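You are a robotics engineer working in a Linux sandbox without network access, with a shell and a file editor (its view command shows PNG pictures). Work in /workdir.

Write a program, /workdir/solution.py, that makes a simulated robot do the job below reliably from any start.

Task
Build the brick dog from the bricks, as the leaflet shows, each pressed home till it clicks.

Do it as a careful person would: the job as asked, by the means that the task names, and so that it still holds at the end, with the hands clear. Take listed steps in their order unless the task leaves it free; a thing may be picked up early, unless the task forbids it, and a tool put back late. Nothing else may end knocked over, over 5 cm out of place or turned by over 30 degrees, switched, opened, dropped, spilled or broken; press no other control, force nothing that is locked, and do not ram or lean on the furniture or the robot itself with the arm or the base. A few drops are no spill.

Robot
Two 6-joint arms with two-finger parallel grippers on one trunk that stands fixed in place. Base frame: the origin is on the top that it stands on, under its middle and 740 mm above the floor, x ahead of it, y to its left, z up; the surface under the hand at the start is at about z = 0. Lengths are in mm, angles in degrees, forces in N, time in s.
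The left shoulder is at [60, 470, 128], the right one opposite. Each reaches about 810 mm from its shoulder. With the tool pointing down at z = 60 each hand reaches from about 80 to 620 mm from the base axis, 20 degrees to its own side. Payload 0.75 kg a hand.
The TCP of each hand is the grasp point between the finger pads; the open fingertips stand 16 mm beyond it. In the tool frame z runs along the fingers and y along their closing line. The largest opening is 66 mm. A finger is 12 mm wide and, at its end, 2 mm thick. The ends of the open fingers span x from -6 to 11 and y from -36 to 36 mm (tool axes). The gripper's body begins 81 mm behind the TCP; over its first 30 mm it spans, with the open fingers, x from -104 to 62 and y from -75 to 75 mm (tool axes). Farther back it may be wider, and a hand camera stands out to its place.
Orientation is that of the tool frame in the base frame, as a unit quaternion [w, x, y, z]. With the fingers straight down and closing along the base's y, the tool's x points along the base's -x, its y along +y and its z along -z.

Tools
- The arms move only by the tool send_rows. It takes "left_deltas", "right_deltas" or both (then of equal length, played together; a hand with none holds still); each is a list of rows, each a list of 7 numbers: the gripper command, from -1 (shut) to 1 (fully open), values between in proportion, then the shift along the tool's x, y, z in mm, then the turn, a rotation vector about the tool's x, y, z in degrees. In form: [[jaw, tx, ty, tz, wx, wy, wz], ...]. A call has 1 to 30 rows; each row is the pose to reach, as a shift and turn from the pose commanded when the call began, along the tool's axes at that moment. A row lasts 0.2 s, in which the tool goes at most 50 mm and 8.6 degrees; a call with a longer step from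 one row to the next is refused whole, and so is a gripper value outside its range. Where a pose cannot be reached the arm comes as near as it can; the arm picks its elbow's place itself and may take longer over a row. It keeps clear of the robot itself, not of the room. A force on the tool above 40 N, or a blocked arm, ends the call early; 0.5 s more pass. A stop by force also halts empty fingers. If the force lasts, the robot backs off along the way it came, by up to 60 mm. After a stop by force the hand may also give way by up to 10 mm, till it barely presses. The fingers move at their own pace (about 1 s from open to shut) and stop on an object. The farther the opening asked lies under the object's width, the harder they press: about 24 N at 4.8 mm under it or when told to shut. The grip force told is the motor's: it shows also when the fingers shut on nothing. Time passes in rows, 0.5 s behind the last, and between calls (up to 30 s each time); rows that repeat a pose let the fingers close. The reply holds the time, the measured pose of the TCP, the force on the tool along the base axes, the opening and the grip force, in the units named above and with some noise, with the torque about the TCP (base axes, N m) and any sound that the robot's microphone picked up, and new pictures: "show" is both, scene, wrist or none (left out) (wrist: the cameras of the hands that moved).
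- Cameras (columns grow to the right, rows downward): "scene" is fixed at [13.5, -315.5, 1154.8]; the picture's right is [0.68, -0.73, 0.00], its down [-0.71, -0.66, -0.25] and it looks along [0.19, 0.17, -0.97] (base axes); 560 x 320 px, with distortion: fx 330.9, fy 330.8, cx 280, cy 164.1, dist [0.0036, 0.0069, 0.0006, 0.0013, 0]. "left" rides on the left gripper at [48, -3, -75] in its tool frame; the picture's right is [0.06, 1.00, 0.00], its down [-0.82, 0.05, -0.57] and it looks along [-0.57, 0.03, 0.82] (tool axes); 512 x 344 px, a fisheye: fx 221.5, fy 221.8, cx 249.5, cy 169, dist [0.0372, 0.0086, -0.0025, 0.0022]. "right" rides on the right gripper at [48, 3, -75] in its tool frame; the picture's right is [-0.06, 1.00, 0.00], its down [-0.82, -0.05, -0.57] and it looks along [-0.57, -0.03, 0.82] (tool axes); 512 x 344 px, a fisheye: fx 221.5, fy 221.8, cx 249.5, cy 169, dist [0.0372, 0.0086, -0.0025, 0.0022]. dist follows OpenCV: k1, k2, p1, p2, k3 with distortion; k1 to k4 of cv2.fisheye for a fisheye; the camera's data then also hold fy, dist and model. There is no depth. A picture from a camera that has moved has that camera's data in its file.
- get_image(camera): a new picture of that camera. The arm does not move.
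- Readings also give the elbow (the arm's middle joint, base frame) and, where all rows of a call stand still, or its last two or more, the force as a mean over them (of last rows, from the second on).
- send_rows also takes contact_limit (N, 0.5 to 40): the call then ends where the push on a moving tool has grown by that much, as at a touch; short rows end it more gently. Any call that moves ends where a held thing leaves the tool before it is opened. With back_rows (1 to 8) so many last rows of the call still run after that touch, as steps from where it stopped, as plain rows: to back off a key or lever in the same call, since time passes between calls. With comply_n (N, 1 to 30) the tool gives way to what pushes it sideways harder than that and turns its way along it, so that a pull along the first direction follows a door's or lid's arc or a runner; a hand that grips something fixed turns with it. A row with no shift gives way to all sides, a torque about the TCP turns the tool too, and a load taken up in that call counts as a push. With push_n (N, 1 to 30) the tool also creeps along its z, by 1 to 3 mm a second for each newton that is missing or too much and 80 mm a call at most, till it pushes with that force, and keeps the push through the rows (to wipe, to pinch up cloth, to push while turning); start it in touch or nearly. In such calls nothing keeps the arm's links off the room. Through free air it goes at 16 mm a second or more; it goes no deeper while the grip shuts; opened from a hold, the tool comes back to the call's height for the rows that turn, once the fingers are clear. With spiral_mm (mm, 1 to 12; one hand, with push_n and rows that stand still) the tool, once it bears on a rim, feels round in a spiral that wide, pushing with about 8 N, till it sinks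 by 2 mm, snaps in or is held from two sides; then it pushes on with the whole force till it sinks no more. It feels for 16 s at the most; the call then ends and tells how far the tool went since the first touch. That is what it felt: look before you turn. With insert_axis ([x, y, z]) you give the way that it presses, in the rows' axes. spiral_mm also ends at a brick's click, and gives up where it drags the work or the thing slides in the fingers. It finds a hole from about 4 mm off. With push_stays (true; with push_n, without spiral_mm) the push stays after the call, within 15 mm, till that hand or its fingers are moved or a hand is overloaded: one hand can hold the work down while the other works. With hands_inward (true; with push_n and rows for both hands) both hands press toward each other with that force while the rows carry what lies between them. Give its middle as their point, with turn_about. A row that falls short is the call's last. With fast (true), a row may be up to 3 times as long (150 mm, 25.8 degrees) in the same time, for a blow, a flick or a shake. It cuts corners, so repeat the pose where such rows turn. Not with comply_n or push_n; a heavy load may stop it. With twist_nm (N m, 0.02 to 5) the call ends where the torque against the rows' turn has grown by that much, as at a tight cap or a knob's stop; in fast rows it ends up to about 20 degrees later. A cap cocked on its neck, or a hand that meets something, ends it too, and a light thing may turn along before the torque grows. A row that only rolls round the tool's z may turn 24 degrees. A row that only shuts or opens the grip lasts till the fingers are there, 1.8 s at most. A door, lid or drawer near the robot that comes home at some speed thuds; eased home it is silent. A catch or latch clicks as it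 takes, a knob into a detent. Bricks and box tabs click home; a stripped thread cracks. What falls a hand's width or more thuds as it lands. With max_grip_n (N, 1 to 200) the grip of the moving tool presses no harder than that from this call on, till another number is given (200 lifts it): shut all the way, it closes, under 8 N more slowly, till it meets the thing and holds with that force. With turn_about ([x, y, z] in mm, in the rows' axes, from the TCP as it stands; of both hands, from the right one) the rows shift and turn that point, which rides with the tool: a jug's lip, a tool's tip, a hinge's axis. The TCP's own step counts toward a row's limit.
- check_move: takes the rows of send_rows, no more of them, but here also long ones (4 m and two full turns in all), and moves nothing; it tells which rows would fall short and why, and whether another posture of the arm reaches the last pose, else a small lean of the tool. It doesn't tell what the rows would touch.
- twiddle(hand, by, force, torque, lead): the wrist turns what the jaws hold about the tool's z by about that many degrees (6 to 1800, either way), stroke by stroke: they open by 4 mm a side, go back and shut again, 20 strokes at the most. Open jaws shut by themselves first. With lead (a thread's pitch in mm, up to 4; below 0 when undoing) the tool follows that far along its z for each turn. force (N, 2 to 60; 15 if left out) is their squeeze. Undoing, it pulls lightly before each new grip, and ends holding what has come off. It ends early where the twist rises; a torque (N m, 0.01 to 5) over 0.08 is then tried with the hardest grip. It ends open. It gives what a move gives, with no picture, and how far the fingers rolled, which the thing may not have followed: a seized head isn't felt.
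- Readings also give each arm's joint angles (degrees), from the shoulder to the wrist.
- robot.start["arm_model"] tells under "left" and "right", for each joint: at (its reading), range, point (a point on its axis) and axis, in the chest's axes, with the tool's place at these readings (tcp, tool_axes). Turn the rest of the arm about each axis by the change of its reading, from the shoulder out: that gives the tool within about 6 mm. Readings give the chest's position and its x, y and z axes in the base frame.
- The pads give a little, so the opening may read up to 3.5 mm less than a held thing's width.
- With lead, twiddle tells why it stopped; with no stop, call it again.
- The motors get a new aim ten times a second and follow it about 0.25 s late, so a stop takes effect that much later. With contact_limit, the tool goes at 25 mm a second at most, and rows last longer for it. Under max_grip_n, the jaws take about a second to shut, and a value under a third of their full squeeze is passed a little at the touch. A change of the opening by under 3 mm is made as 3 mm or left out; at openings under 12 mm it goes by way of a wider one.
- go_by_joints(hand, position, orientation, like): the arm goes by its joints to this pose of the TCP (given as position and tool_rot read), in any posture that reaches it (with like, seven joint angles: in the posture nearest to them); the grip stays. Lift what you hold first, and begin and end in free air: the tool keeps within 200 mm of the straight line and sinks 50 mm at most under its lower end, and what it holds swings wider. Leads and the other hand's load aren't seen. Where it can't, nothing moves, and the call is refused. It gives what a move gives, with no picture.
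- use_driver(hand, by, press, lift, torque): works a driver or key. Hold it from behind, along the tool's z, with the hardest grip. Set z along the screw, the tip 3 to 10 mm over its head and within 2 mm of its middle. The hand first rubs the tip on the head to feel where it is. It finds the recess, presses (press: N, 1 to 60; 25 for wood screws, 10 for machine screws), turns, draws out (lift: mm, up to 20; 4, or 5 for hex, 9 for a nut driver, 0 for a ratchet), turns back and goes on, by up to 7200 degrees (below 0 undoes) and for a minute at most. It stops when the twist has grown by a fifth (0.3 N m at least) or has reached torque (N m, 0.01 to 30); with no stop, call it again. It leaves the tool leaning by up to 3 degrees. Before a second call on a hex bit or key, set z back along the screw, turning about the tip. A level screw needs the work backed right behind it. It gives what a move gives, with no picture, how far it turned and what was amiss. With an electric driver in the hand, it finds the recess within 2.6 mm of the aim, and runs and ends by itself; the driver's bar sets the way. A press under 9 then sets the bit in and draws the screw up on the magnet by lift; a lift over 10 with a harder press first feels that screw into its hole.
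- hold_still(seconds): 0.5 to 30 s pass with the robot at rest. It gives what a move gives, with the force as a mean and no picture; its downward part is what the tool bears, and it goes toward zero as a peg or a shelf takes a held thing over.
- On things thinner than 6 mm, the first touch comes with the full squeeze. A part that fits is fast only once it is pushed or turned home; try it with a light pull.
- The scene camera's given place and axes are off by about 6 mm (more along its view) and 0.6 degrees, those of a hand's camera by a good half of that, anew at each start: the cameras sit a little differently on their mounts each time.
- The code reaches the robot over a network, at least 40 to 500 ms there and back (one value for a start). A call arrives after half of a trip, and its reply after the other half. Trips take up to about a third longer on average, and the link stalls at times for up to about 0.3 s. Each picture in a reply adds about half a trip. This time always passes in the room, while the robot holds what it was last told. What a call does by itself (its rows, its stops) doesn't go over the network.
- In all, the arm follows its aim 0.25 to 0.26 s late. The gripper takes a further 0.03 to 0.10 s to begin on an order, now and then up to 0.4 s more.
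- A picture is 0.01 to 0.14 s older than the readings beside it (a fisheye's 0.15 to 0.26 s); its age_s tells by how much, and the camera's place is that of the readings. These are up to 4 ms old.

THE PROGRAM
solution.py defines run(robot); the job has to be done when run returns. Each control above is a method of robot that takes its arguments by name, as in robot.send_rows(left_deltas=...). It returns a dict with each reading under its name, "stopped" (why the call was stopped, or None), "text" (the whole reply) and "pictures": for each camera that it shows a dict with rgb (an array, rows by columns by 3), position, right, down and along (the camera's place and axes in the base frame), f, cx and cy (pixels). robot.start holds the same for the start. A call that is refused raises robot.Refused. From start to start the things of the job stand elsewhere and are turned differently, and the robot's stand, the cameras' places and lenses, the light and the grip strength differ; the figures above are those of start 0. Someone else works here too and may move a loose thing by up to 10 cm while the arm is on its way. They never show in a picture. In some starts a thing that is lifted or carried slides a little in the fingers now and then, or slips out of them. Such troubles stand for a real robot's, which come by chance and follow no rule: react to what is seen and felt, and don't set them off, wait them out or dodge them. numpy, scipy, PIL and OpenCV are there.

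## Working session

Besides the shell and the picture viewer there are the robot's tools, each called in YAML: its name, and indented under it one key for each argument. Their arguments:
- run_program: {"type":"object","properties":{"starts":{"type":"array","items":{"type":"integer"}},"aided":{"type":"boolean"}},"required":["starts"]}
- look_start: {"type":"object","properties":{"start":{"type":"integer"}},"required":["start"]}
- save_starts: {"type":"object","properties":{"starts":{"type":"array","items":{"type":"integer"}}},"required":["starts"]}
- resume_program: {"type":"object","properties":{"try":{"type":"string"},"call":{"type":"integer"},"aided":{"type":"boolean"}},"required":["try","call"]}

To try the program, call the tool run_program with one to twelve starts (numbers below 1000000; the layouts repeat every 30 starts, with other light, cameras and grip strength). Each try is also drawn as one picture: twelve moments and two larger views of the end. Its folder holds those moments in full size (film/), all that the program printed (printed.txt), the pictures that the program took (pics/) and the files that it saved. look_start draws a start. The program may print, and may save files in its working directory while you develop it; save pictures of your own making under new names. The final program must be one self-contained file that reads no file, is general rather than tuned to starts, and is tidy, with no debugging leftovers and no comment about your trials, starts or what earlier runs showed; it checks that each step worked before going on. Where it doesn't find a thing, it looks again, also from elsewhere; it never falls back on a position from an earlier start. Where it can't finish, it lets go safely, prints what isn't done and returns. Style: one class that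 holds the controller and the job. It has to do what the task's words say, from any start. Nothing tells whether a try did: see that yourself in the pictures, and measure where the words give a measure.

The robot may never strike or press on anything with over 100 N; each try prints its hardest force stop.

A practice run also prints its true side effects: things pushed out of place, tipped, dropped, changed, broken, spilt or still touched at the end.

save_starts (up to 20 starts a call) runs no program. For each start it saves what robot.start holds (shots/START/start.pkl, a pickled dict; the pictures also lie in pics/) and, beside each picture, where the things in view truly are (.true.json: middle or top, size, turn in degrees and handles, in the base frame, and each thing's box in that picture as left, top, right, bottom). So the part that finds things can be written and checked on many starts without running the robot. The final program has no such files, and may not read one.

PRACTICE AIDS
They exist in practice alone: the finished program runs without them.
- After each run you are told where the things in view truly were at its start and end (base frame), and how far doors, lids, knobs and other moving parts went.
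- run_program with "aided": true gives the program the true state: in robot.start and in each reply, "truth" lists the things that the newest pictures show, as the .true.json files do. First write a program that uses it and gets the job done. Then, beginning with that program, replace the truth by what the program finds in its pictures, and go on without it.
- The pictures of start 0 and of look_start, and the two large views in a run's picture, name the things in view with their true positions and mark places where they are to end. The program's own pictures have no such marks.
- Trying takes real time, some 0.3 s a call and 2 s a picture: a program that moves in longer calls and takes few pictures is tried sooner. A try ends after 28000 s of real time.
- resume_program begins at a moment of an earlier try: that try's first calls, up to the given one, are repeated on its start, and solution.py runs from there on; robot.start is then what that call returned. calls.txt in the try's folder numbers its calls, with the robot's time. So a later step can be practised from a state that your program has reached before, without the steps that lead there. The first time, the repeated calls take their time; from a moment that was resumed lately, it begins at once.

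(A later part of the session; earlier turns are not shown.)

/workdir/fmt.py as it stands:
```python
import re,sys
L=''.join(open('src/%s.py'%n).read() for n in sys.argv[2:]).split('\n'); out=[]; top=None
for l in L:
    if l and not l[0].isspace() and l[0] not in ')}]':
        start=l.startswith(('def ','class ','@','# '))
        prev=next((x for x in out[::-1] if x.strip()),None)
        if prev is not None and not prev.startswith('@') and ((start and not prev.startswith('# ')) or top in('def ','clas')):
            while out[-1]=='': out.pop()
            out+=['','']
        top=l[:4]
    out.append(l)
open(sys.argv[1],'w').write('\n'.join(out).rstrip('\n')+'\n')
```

View /workdir/tmp/a.png

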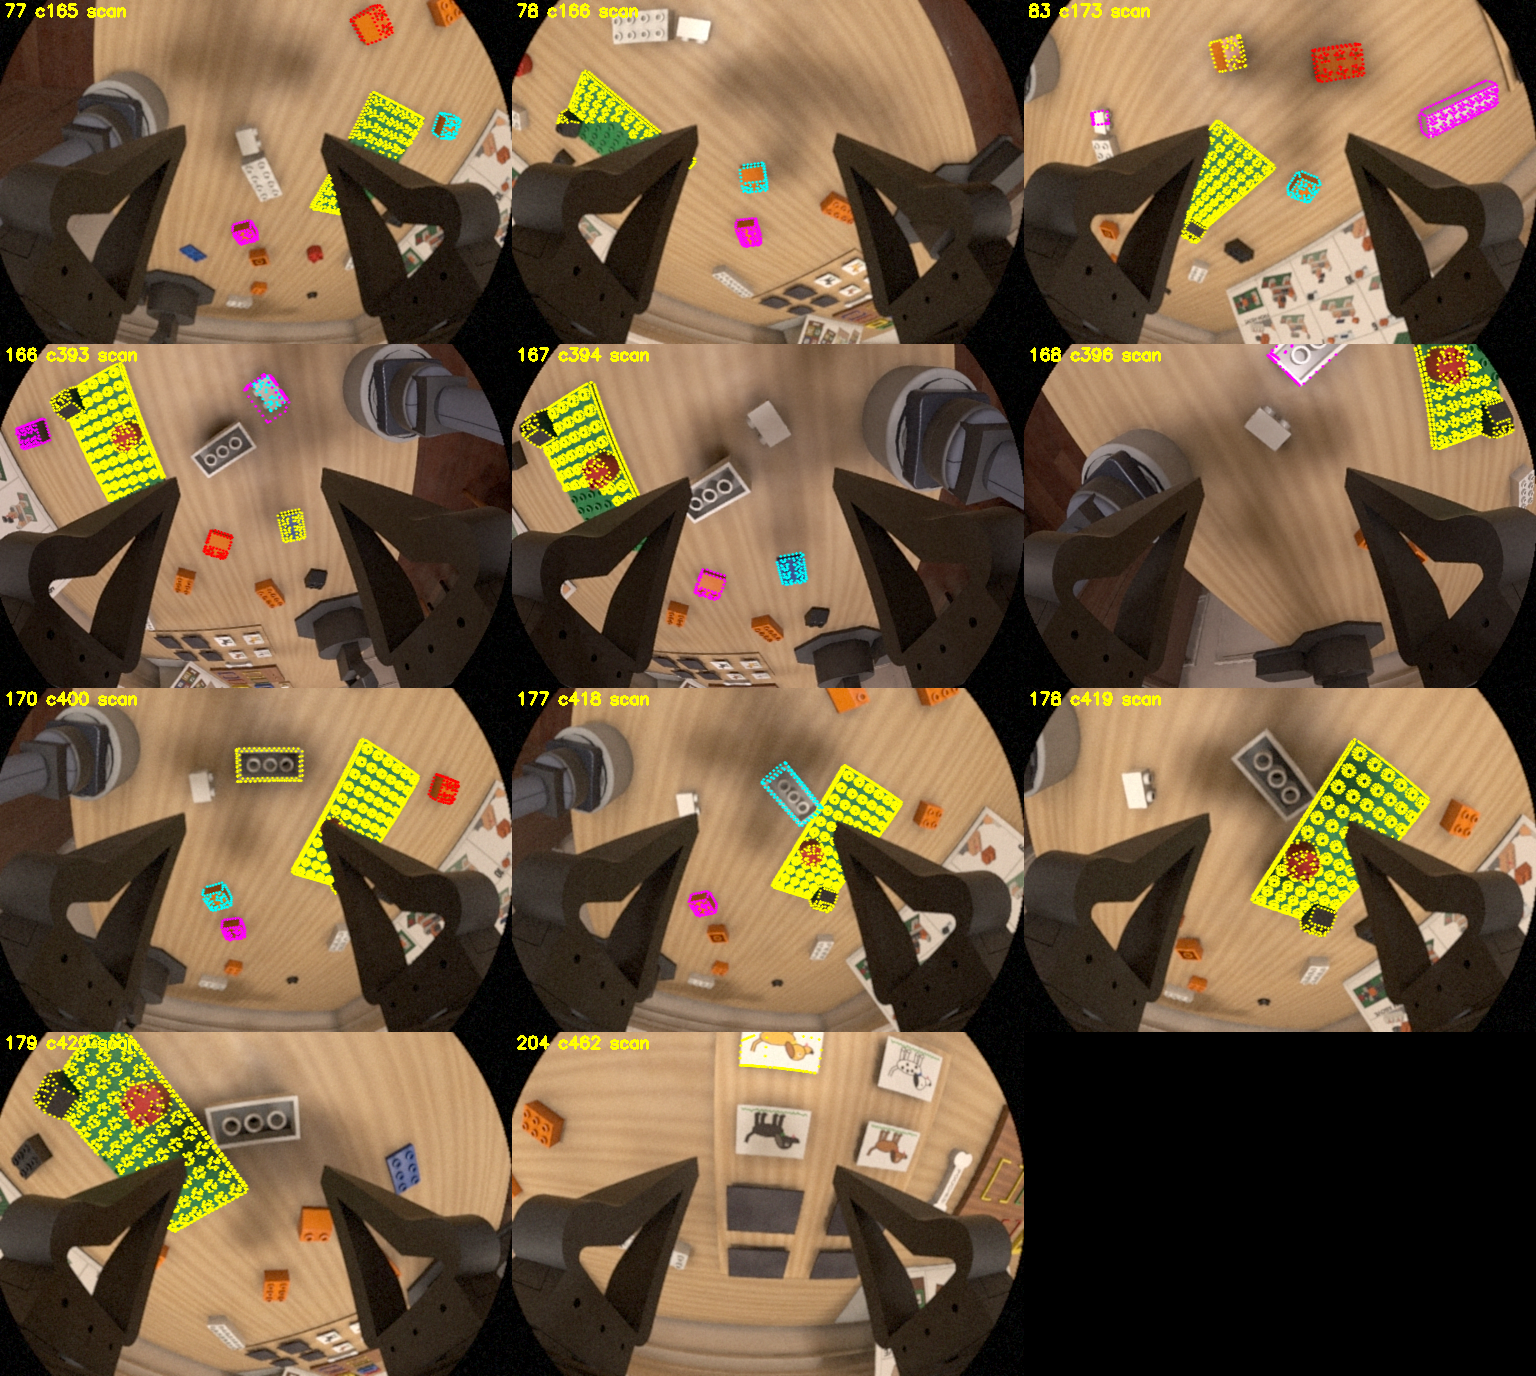

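```bash
cd /workdir && ls && cat mk.sh && wc -l src/*.py
```

```text
area.py
bench.py
core.py
cr2.py
crops.py
dbg.py
dd.py
dev.py
dv.py
e.py
e1.py
ed.py
edge.py
explib.py
final.py
fmt.py
fr.py
hv.py
lv.py
mk.sh
mock.py
pics
plot.py
prof.py
rect.py
runs
shots
snap.py
solution.py
src
src_ok029
src_old4
src_old5
src_old6
src_old7
start0
t1.py
t10.py
t11.py
t12.py
t13.py
t14.py
t15.py
t16.py
t17.py
t18.py
t19.py
t2.py
t20.py
t21.py
t22.py
t3.py
t4.py
t5.py
t6.py
t7.py
t8.py
t9.py
tmp
tools.py
tr.py
wall.py
z1.py
z2.py
z3.py
z4.py
z5.py
cd /workdir; python fmt.py core.py v0 k0 d0 g0 p0 j0 j1; python fmt.py final.py v0 k0 d0 g0 p0 j0 j1 z0
cat core.py src/dev_tail.py $1 > solution.py; cd tmp; python -c "import sys; sys.path.insert(0,'..'); import solution"
   165 src/c0.py
   192 src/d0.py
   113 src/dev_tail.py
    27 src/e0.py
    29 src/e1.py
   155 src/g0.py
   450 src/j0.py
   597 src/j1.py
    53 src/k0.py
    47 src/p0.py
    26 src/probe_tail.py
    23 src/r1.py
    11 src/r2.py
    38 src/r3.py
    20 src/r4.py
     8 src/r5.py
    38 src/r6.py
   381 src/v0.py
    29 src/x_drop.py
     7 src/x_ears.py
    20 src/x_probe.py
     3 src/z0.py
  2432 total
```

```bash
cd /workdir && cat src/j0.py
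```

```text
# The soft arms. An arm's errors: six joint offsets, the sag of two joints, and a twist each at the tool and at the base.

ARM_SPREAD = np.array([1.5, 1.5, 1.5, 2, 2, 2.5, 1, 1, 0.7, 0.7, 0.7, 0.2, 0.2, 0.3, 2, 2, 2, 0.4, 0.4, 0.5])
ARM_DRIFT = np.r_[0.03, 0.03, 0.04, 0.06, 0.06, 0.06, np.zeros(8), 0.15, 0.15, 0.15, 0, 0, 0]
SIGHT_NOISE = np.diag(np.array([0.15, 0.15, 0.3, 0.12, 0.12, 0.08]) ** 2)
DITHER = np.array([0.3, 0, 0.8, 0.5, 0.5, 0.5])
STIFFNESS = np.array([4900, 4900, 4900, 2500, 2500, 2500])  # N mm per degree
DETOUR = 4.0  # what it is worth, in the planner's costs, to save putting a brick down and taking it anew
SMALLEST_AREA = 350  # square mm; a smaller patch that is wholly in view is a shadow or a glint
MOST_ROWS, MOST_SURVEYS, MOST_ATTEMPTS = 22, 8, 30
SURVEY_ROWS = {'left': (110, 340), 'right': (-110, -320, -500)}
SURVEY_VIEWS = ((290, 6), (330, 24), (230, -8), (230, -30))

def bend(chain, q, errors):
    out = q + errors[:6]
    out[1:3] += errors[6:8] * forward(chain, q)[1][2, 1:3] * 180 / np.pi / 400
    return out

def true_tool(chain, q, errors):
    return from_twist(errors[14:]) @ forward(chain, bend(chain, q, errors))[0] @ from_twist(errors[8:14])

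def slopes(function, x, step=0.01):
    y = function(x)
    return np.array([(function(x + d) - y) / step for d in np.eye(len(x)) * step]).T

def resting_lead(chain, q, rising=0):
    """How far the command has to lead the joints to bear the arm's weight, and the shoulder's friction going up or down."""
    lever = np.abs(forward(chain, q)[1][2, 1:3]) * 180 / np.pi
    return np.array([0, -0.0022 * lever[0] * (1 + 0.55 * rising), -0.0013 * lever[1], 0, 0, 0])

def joint_path(chain, start, goal, pace):
    motions = [forward(chain, q)[1] @ (goal - start) for q in (start, goal)]
    gap, twist = (max(np.linalg.norm(motion[part]) for motion in motions) for part in (slice(3), slice(3, 6)))
    count = int(np.ceil(max(gap / pace, twist / min(7.5, pace / 2)) - 1e-3))
    return list(np.linspace(start, goal, count + 1)[1:])

class Setback(Exception):
    """Something that another attempt may put right."""

class Defeat(Exception):
    """Something that further attempts will not put right."""

class BrickDog:
    """The controller and the job."""

    def __init__(self, robot):
        self.robot, self.steps = robot, leaflet_steps()
        self.state, self.cov = np.zeros(0), np.zeros((0, 0))
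        self.dog, self.dog_seen, self.loose, self.fallen = None, False, [], None
        self.feet, self.walls, self.surveys = [], [], 0
        self.joints = self.sounds = self.pops = 0
        start = robot.start
        chest = pose(start['chest position'], Rotation.from_matrix(np.array(start['chest axes'], float).T).as_matrix())
        self.arms = [Record(hand=hand, side=side, chain=make_chain(start['arm_model'][hand], chest), jaw=1.0, q=None,
                            held=None, exact=False, parked=False, slots=self.add_state(np.zeros(20), ARM_SPREAD))
                     for hand, side in (('left', 1), ('right', -1))]
        self.read(start)
        for arm in self.arms:
            view = make_view(start['pictures'][arm.hand])
            arm.mount = inverse(fit_fingers(view, inverse(view.camera) @ arm.reading, arm.width).T)
            arm.command = arm.q.copy()

    # Belief: one Kalman filter holds the errors of both arms and the places of all things.

    def add_state(self, values, spread):
        slots = len(self.state) + np.arange(len(values))
        self.state, self.cov = np.r_[self.state, values], np.pad(self.cov, (0, len(values)))
        self.cov[slots, slots] = np.square(spread)
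        return slots

    def listen(self, reply):
        """Takes in a reply's sounds: a click makes a joint, a pop undoes one."""
        heard = ' '.join(re.findall('heard:.*', reply.get('text', '')))
        clicks, pops = heard.count('click'), heard.count('pop')
        self.joints, self.sounds, self.pops = self.joints + clicks - pops, self.sounds + clicks + pops, self.pops + pops
        return reply

    def read(self, reply):
        self.pictures = dict(self.listen(reply).get('pictures') or {})
        for arm in self.arms:
            arm.reading = quaternion_pose(reply[arm.hand + '_position'], reply[arm.hand + '_tool_rot'])
            arm.width, arm.push = reply[arm.hand + '_grip_width'], reply[arm.hand + '_wrist_force'][2]
            told = np.array(reply[arm.hand + '_joint angles'], float)[JOINTS]
            q = solve_joints(arm.chain, arm.reading, told)
            q = told if q is None or np.abs(q - told).max() > 1 else q
            if arm.q is not None:
                self.cov[arm.slots, arm.slots] += ARM_DRIFT ** 2 * np.linalg.norm(q - arm.q) / 30
            arm.q = q

    def tool(self, arm, q=None):
        return true_tool(arm.chain, arm.q if q is None else q, self.state[arm.slots])

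    def place_of(self, thing):
        """The thing's frame on the table."""
        x, y, yaw = self.state[thing.slots]
        return flat(x, y, 0, yaw)

    def pose_of(self, thing):
        """The brick's own frame, which differs from its place only where it lies askew."""
        return self.place_of(thing) @ thing.parts[0][1]

    def set_place(self, thing, place, spread=15.0):
        self.state[thing.slots] = [*place[:2, 3], heading(place)]
        self.cov[thing.slots], self.cov[:, thing.slots] = 0, 0
        self.cov[thing.slots, thing.slots] = spread ** 2

    def set_askew(self, thing, T):
        self.set_place(thing, pose(apply(T, mass_centre(thing.kind))), 1.0)
        thing.askew, thing.parts = True, [(shape(thing.kind), inverse(self.place_of(thing)) @ T)]

    def new_thing(self, kind, place):
        thing = Record(kind=kind, parts=[(shape(kind), UPRIGHT)], slots=self.add_state(np.zeros(3), 1), askew=False,
                       known=False, fresh=False, noticed=False, votes={}, misfits={}, detail=0.0, looks=0, banned=set())
        self.set_place(thing, place)
        return thing

    def forget(self, thing):
        self.loose = [other for other in self.loose if other is not thing]

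    def gap_to(self, thing, point):
        return np.linalg.norm(self.state[thing.slots[:2]] - point[:2])

    def prediction(self, arm, thing):
        """Where the camera should see the thing, and how that depends on the belief."""
        def seen(x):
            return inverse(true_tool(arm.chain, arm.q, x[:20]) @ arm.mount) @ flat(x[20], x[21], 0, x[22])
        slots = np.r_[arm.slots, thing.slots]
        T = seen(self.state[slots])
        A = slopes(lambda x: to_twist(inverse(T) @ seen(x)), self.state[slots])
        return Record(T=T, A=A, slots=slots, S=A @ self.cov[np.ix_(slots, slots)] @ A.T)

    def update(self, arm, view, thing, fit):
        """Takes in a fitted pose. One far from the belief means that the thing was moved."""
        if thing.askew:
            self.set_askew(thing, view.camera @ fit.T @ thing.parts[0][1])
            return True
        before = self.state.copy(), self.cov.copy()
        for _ in range(2):
            expected = self.prediction(arm, thing)
            S = expected.S + 2 * np.linalg.inv(fit.H) + SIGHT_NOISE
            surprise = to_twist(inverse(expected.T) @ fit.free)
            if surprise @ np.linalg.solve(S, surprise) < 36:
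                gain = self.cov[:, expected.slots] @ expected.A.T @ np.linalg.inv(S)
                self.state += gain @ surprise
                self.cov -= gain @ S @ gain.T
                view.camera = self.tool(arm) @ arm.mount
                thing.seen = view.camera @ fit.T
                return True
            self.set_place(thing, view.camera @ fit.T)
        self.state, self.cov = before
        return False

    # Seeing

    def look(self, arm):
        picture = self.pictures.pop(arm.hand, None) or self.listen(self.robot.get_image(camera=arm.hand))['pictures'][arm.hand]
        return make_view(picture, self.tool(arm) @ arm.mount)

    def covers(self, arm, T, thing=None):
        """What may hide a thing whose pose in the camera's frame is T, in the thing's frame."""
        tool = inverse(T) @ inverse(arm.mount)
        covers = finger_covers(tool, arm.width)
        if arm.held and arm.held is not thing:
            covers.append((shape(arm.held.kind), tool @ arm.grip))
        if self.dog and self.dog is not thing:
            dog = tool @ inverse(self.tool(arm)) @ self.place_of(self.dog)
            covers += [(s, dog @ place) for s, place in self.dog.parts[1:]]
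        return covers

    def measure(self, arm, view, thing, T, slack=None):
        """Fits the thing from the pose T in the camera's frame; with slack (mm), also from where its colours lie."""
        upright = np.sqrt(np.diag(self.prediction(arm, thing).S)[2:5]) + [0.7, 0.4, 0.4] + 1.5 * thing.askew
        starts = [T]
        if slack is not None:
            starts.append(fit_borders(view, T, thing.parts, self.covers(arm, T, thing), (slack, slack, *upright, slack)).T)
        fits = [fit_edges(view, start, thing.parts, self.covers(arm, start, thing), (5, 5, *upright, 5)) for start in starts]
        return max(fits, key=lambda fit: fit.match)

    def sight(self, arm, view, thing, looseness=0.1):
        """Finds a known thing near its believed place."""
        self.cov[thing.slots, thing.slots] += looseness ** 2
        expected = self.prediction(arm, thing)
        fit = self.measure(arm, view, thing, expected.T, 4 + 2 * np.sqrt(expected.S[0, 0] + expected.S[1, 1]))
        least = 40 if thing is not self.dog else 150 if fit.match > 0.5 else 300
        return fit.match > 0.35 and fit.count > least and self.update(arm, view, thing, fit)

    def check_grip(self, arm, view):
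        """Measures how the brick sits in the fingers. It can slide and turn only between the pads."""
        if arm.width < arm.held.width - 6:
            self.lose(arm)
            raise Setback('the brick has left the fingers')
        s = shape(arm.held.kind)
        centre = pose(apply(arm.grip, UP * s.height / 2))
        parts = [(s, inverse(centre) @ arm.grip)]

        def fit_from(x, z, tilt, give):
            guess = centre @ pose((x, 0, z), turn(y=tilt))
            spread = (4 * give, 1, 4 * give, 1, 6 * give, 4 if s.form == 'round' else 1)
            T = inverse(arm.mount) @ guess
            return fit_edges(view, T, parts, self.covers(arm, T, arm.held), spread)
        best = fit_from(0, 0, 0, 0.3)
        for wanted, margin, tilts in ((arm.held.match - 0.05, 0.025, (0, -12, 12)), (0.37, 0.1, range(-84, 85, 14))):
            if best.match < wanted:
                fits = [fit_from(x, z, tilt, 1) for x, z, tilt in product((0, -4, 4), (0, -3, 4), tilts)]
                other = max(fits, key=lambda fit: fit.match * (fit.count > 0.6 * best.count))
                best = other if other.match > best.match + margin else best
        arm.grip, arm.held.match = arm.mount @ best.T @ parts[0][1], best.match
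        return best

    def hidden(self, arm, view, parts=()):
        """The pixels behind the fingers, the held brick and the given parts of the dog."""
        tool = self.tool(arm)
        hulls = [apply(tool, hull) for hull in finger_hulls(arm.width)]
        if arm.held:
            hulls.append(apply(tool @ arm.grip, hull_points(arm.held.kind)))
        return shadow_mask(view, hulls + [apply(self.place_of(self.dog) @ place, hull_points(s.kind)) for s, place in parts])

    def spot_dog(self, arm, view, looseness=0.1):
        if self.dog and is_below(view, self.place_of(self.dog)[:3, 3]) and self.sight(arm, view, self.dog, looseness):
            return True
        guess = plate_guess(view, self.hidden(arm, view))
        if guess is None or guess.share < 0.3 or not is_below(view, np.array([guess.x, guess.y])):
            return False
        dog = self.dog or self.new_thing('base', flat(guess.x, guess.y, 0, guess.yaw))
        known = self.state[dog.slots[2]]
        yaw = known + wrap(guess.yaw - known, 180)
        fits = [self.measure(arm, view, dog, inverse(view.camera) @ flat(guess.x, guess.y, 0, yaw + half), 15)
                for half in (0, 180)[:len(dog.parts)]]
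        fit = max(fits, key=lambda fit: fit.match)
        if fit.match > 0.35 and fit.count > 600 and self.update(arm, view, dog, fit):
            self.dog = dog
            return True
        return False

    def foot(self):
        """The leaflet's foot as x and the span of y, once a survey has found it."""
        feet = np.array(self.feet)
        return (feet[:, 0].min(), feet[:, 1].min(), feet[:, 2].max()) if self.feet else None

    def scan(self, arm):
        """Takes a picture and brings the list of loose bricks up to date."""
        view = self.look(arm)
        self.dog_seen |= self.spot_dog(arm, view)
        view.arm, view.hidden = arm, self.hidden(arm, view, self.dog.parts if self.dog else ())
        for thing in self.loose:
            thing.fresh = thing.noticed = False
        for blob in sorted(blobs(view, view.hidden, self.foot()), key=lambda blob: blob.cut):
            self.note_blob(arm, view, blob)
        self.loose = [thing for thing in self.loose if thing.fresh or thing.askew or not self.is_gone(view, thing)]
        return view

    def is_gone(self, view, thing):
        place = self.place_of(thing)
        others = [body for other in self.loose if other is not thing and (other.fresh or other.known > thing.known)
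                  for body in self.solids_of(other)]
        if distances(others + self.fixtures()[1:], apply(place, UP[None] * 6)).min() < (0 if thing.known else 11):
            return True
        uv = project(view, apply(inverse(view.camera) @ place, box_surface([(-8, 8), (-8, 8), (6, 6)], 4)))
        in_view = sample(view.usable * (view.hidden == 0).astype(np.uint8), uv, cv2.INTER_NEAREST).all()
        if thing.noticed or not in_view or not is_below(view, place[:3, 3]):
            return False
        return sample(view.colour[CHANNEL['wood']], uv).mean() > 0.8

    def may_be_brick(self, view, centre):
        near = min(np.linalg.norm((centre - arm.chain.shoulder)[:2]) for arm in self.arms)
        return is_below(view, centre) and centre[0] > -70 and centre[1] > -790 and near < 760 and distances(self.fixtures(), centre[None]).min() > 3

    def note_blob(self, arm, view, blob):
        centre, whole = blob.point, blob.cut < 0.05
        if not self.may_be_brick(view, centre) or (whole and blob.area < SMALLEST_AREA):
            return
        thing = min((t for t in self.loose if family(t.kind) == blob.colours and not (whole and t.fresh)),
                    key=lambda t: self.gap_to(t, centre), default=None)
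        if thing is None or self.gap_to(thing, centre) > (28 if whole and thing.known and not thing.askew else 45):
            thing = self.new_thing(next(k for k in KINDS if KINDS[k][0] in blob.colours and KINDS[k][1] < 4), pose(centre))
            self.loose.append(thing)
        thing.noticed = True
        if not whole or thing.askew:
            return
        upright = np.sqrt(np.diag(self.prediction(arm, thing).S)[2:5]) + [1, 0.5, 0.5]
        guesses = identify(view, blob, self.covers(arm, inverse(view.camera)), (5, 5, *upright, 5))
        thing.detail = max(thing.detail, blob.detail)
        thing.misfits = {kind: min(misfit, thing.misfits.get(kind, np.inf)) for kind, misfit in blob.misfits.items()}
        for kind in {g.kind for g in guesses}:
            lag = guesses[0].score - max(g.score for g in guesses if g.kind == kind)
            thing.votes[kind] = thing.votes.get(kind, 0) + blob.detail ** 4 * np.exp(-2 * lag)
        best = next((g for g in guesses if g.kind == max(thing.votes, key=thing.votes.get)), None)
        if best is None:
            return
        offset = self.state[thing.slots[2]] - heading(best.place)
        place = best.place @ flat(0, 0, 0, offset - wrap(offset, symmetry(best.kind)))
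        if not thing.known or thing.kind != best.kind:
            thing.kind, thing.parts, thing.known = best.kind, [(shape(best.kind), UPRIGHT)], True
            self.set_place(thing, place)
        fit = self.measure(arm, view, thing, inverse(view.camera) @ place)
        thing.fresh = fit.count > 0 and self.update(arm, view, thing, fit)

    # Room to move

    def fixtures(self):
        """The table, the camera's pole, the arms' bases, the walls and the leaflet."""
        solids = [TABLE, solid(UPRIGHT, (POLE, POLE), 2000, POLE), solid(UPRIGHT, (48, 48), 50, 48)]
        for arm in self.arms:
            solids += [solid(flat(*arm.chain.shoulder[:2], 0, yaw), (100, 41), 15) for yaw in (0, 45, 90, 135)]
            solids += [solid(flat(*arm.chain.shoulder[:2], 0, 0), (r, r), top, r) for r, top in ((66, 70), (52, 170))]
        return solids + self.walls + [leaflet_solid(*foot) for foot in self.feet]

    def solids_of(self, thing):
        return [body for s, part in thing.parts for body in part_solids(s, self.place_of(thing) @ part)]

    def obstacles(self, skip=None, later=()):
        """Everything that the hand has to stay clear of, with the given steps already built."""
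        things = [thing for thing in self.loose if thing is not skip and thing.detail > 0] + [self.dog] * bool(self.dog)
        solids = [body for thing in things for body in self.solids_of(thing)]
        solids += [body for step in later for body in part_solids(shape(step.kind), self.place_of(self.dog) @ step.site)]
        return solids + self.fixtures()

    def joints_for(self, arm, target, seed=None):
        """Joints that truly bring the hand to a pose, or None if it is too far or the camera's pole is in the arm's way."""
        errors = self.state[arm.slots]
        target = inverse(from_twist(errors[14:])) @ target @ inverse(from_twist(errors[8:14]))
        span = apply(target, -WRIST * UP) - arm.chain.shoulder
        links = arm.chain.shoulder[:2] + np.linspace(0, 1, 25)[:, None] * span[:2]
        if np.linalg.norm(span) > STRETCH or np.linalg.norm(links, axis=1).min() < POLE + 48:
            return None
        bent = solve_joints(arm.chain, target, seed)
        if bent is None:
            return None
        q = bent - errors[:6]
        q += bent - bend(arm.chain, q, errors)
        return q if (q > arm.chain.limits[:, 0] + 2.5).all() and (q < arm.chain.limits[:, 1] - 2.5).all() else None

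    def allowed(self, arm, target, heights=(0,)):
        """Near its own base, asks whether the arm may go to a pose and so far above it, with a little to spare."""
        inward = (arm.chain.shoulder - target[:3, 3]) * [1, 1, 0]
        for height in heights if np.linalg.norm(inward) < 215 else ():
            q = self.joints_for(arm, pose(3 * unit(inward)) @ over(arm.chain.shoulder, target, height))
            if q is None:
                return False
            row = to_twist(inverse(forward(arm.chain, arm.command)[0]) @ forward(arm.chain, q)[0])
            reply = self.listen(self.robot.check_move(**{arm.hand + '_deltas': [[arm.jaw, *row.tolist()]]}))
            if 'no clear posture' in reply['text']:
                return False
        return True

    def reach(self, arm, target, seed=None, pivot=None):
        """Joints for the target, leaning about the pivot as far as the arm's length makes it necessary."""
        pivot = target[:3, 3] if pivot is None else pivot
        outward = unit((pivot - arm.chain.shoulder) * [1, 1, 0])
        for lean in range(0, 46, 3):
            q = self.joints_for(arm, turned_about(target, pivot, turn(*np.cross(outward, UP) * lean)), seed)
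            if q is not None:
                return q
        raise Setback('a pose is out of reach')

    # Moving

    def play(self, arm, path, show=False):
        """Sends joint poses as rows. Returns False if the call was cut short."""
        for first in range(0, len(path), MOST_ROWS):
            part = path[first:first + MOST_ROWS]
            back = inverse(forward(arm.chain, arm.command)[0])
            rows = [[arm.jaw, *to_twist(back @ forward(arm.chain, q)[0]).tolist()] for q in part]
            pictures = 'wrist' if show and first + MOST_ROWS >= len(path) else 'none'
            reply = self.robot.send_rows(**{arm.hand + '_deltas': rows}, show=pictures)
            self.read(reply)
            arm.command, arm.parked = part[-1].copy(), False
            if reply['stopped'] or 'out of reach' in reply['text']:
                arm.command, arm.exact = arm.q.copy(), False
                if arm.held and 'left the tool' in reply['text']:
                    self.lose(arm)
                    raise Setback('the brick has slipped out of the fingers')
                return False
        return True

    def synchronise(self, arm):
        """After a stop the commanded pose is known only roughly; a move by joints sets it anew."""
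        q = arm.q + resting_lead(arm.chain, arm.q)
        T = forward(arm.chain, q)[0]
        x, y, z, w = Rotation.from_matrix(T[:3, :3]).as_quat().tolist()
        self.read(self.robot.go_by_joints(hand=arm.hand, position=T[:3, 3].tolist(), orientation=[w, x, y, z],
                                          like=np.insert(q, 2, 0).tolist()))
        arm.command, arm.exact = q, True

    def follow(self, arm, waypoints, pace=35.0, show=False):
        path = [arm.command]
        for last, q in zip([arm.q] + waypoints, waypoints):
            path += joint_path(arm.chain, path[-1], q + resting_lead(arm.chain, q, np.sign(last[1] - q[1])), pace)
        arm.lead = resting_lead(arm.chain, waypoints[-1], -1)
        if not self.play(arm, path[1:] + path[-1:], show):
            raise Setback('a move was stopped')

    def load_points(self, arm):
        points = hand_points(max(arm.width, (arm.jaw + 1) * OPENING / 2))
        return np.vstack([points, apply(arm.grip, brick_points(arm.held.kind))]) if arm.held else points

    def via(self, arm, q, height, nearest=0, farthest=999, ahead=-999):
        """The pose of q, raised to a height, drawn ahead of the pole and to a distance from the shoulder, if that can be."""
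        T = self.tool(arm, q)
        point = np.maximum(T[:3, 3], (ahead, -999, height))
        out = (point - arm.chain.shoulder) * [1, 1, 0]
        point += unit(out) * (np.clip(np.linalg.norm(out), nearest, farthest) - np.linalg.norm(out))
        try:
            return self.reach(arm, pose(point, T[:3, :3]), q)
        except Setback:
            return q

    def route(self, arm, goal):
        """The lowest way to the goal with room to spare, so that whatever slips falls only a little."""
        def room(q):
            return rooms(solids, self.tool(arm, q), points)

        def shortfalls(waypoints, wanted):
            path = [q for a, b in zip(waypoints, waypoints[1:]) for q in joint_path(arm.chain, a, b, 25)] + waypoints[-1:]
            least = np.min([room(q) for q in path], 0)
            return (wanted - least).max(), (np.minimum(wanted, 3) - least).max()
        solids, points, best = self.obstacles(), self.load_points(arm), None
        at_ends = [np.minimum(room(q) - 2, 20) for q in (arm.q, goal)]
        on_high = np.minimum(np.min([room(self.via(arm, q, 200)) for q in (arm.q, goal)], 0) - 2, 20)
        for height in (65, 90, 120, 150, 180, 210, 240):
            up, back = ([q] + [self.via(arm, q, h) for h in (height / 2 + 10, height)] for q in (arm.q, goal))
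            ends = shortfalls(up, at_ends[0]), shortfalls(back, at_ends[1])
            for bounds in ((200,), (230, 420), (230, 520, 170), (280, 320)):
                across = [up[-1]] + [self.via(arm, q, height, *bounds) for q in (arm.q, goal)] + [back[-1]]
                short, danger = np.max([*ends, shortfalls(across, on_high)], 0)
                if best is None or short + 3 * max(danger, 0) < best.cost - 1:
                    best = Record(cost=short + 3 * max(danger, 0), danger=danger, waypoints=up[1:] + across[1:3] + back[::-1])
                if best.cost <= 1:
                    return best.waypoints
        if best.danger > 5:
            raise Setback('there is no free way')
        return best.waypoints

    def travel(self, arm, goal, show=True):
        for other in self.arms:
            if other is not arm:
                self.park(other)
        self.go(arm, goal, show)

    def go(self, arm, goal, show=False):
        self.follow(arm, self.route(arm, goal), 28.0 if arm.held else 40.0, show and arm.exact)
        if not arm.exact:
            self.synchronise(arm)

    def park(self, arm):
        if not arm.parked:
            self.go(arm, self.reach(arm, down(280, 450 * arm.side, 230, 0)))
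            arm.parked = True
```

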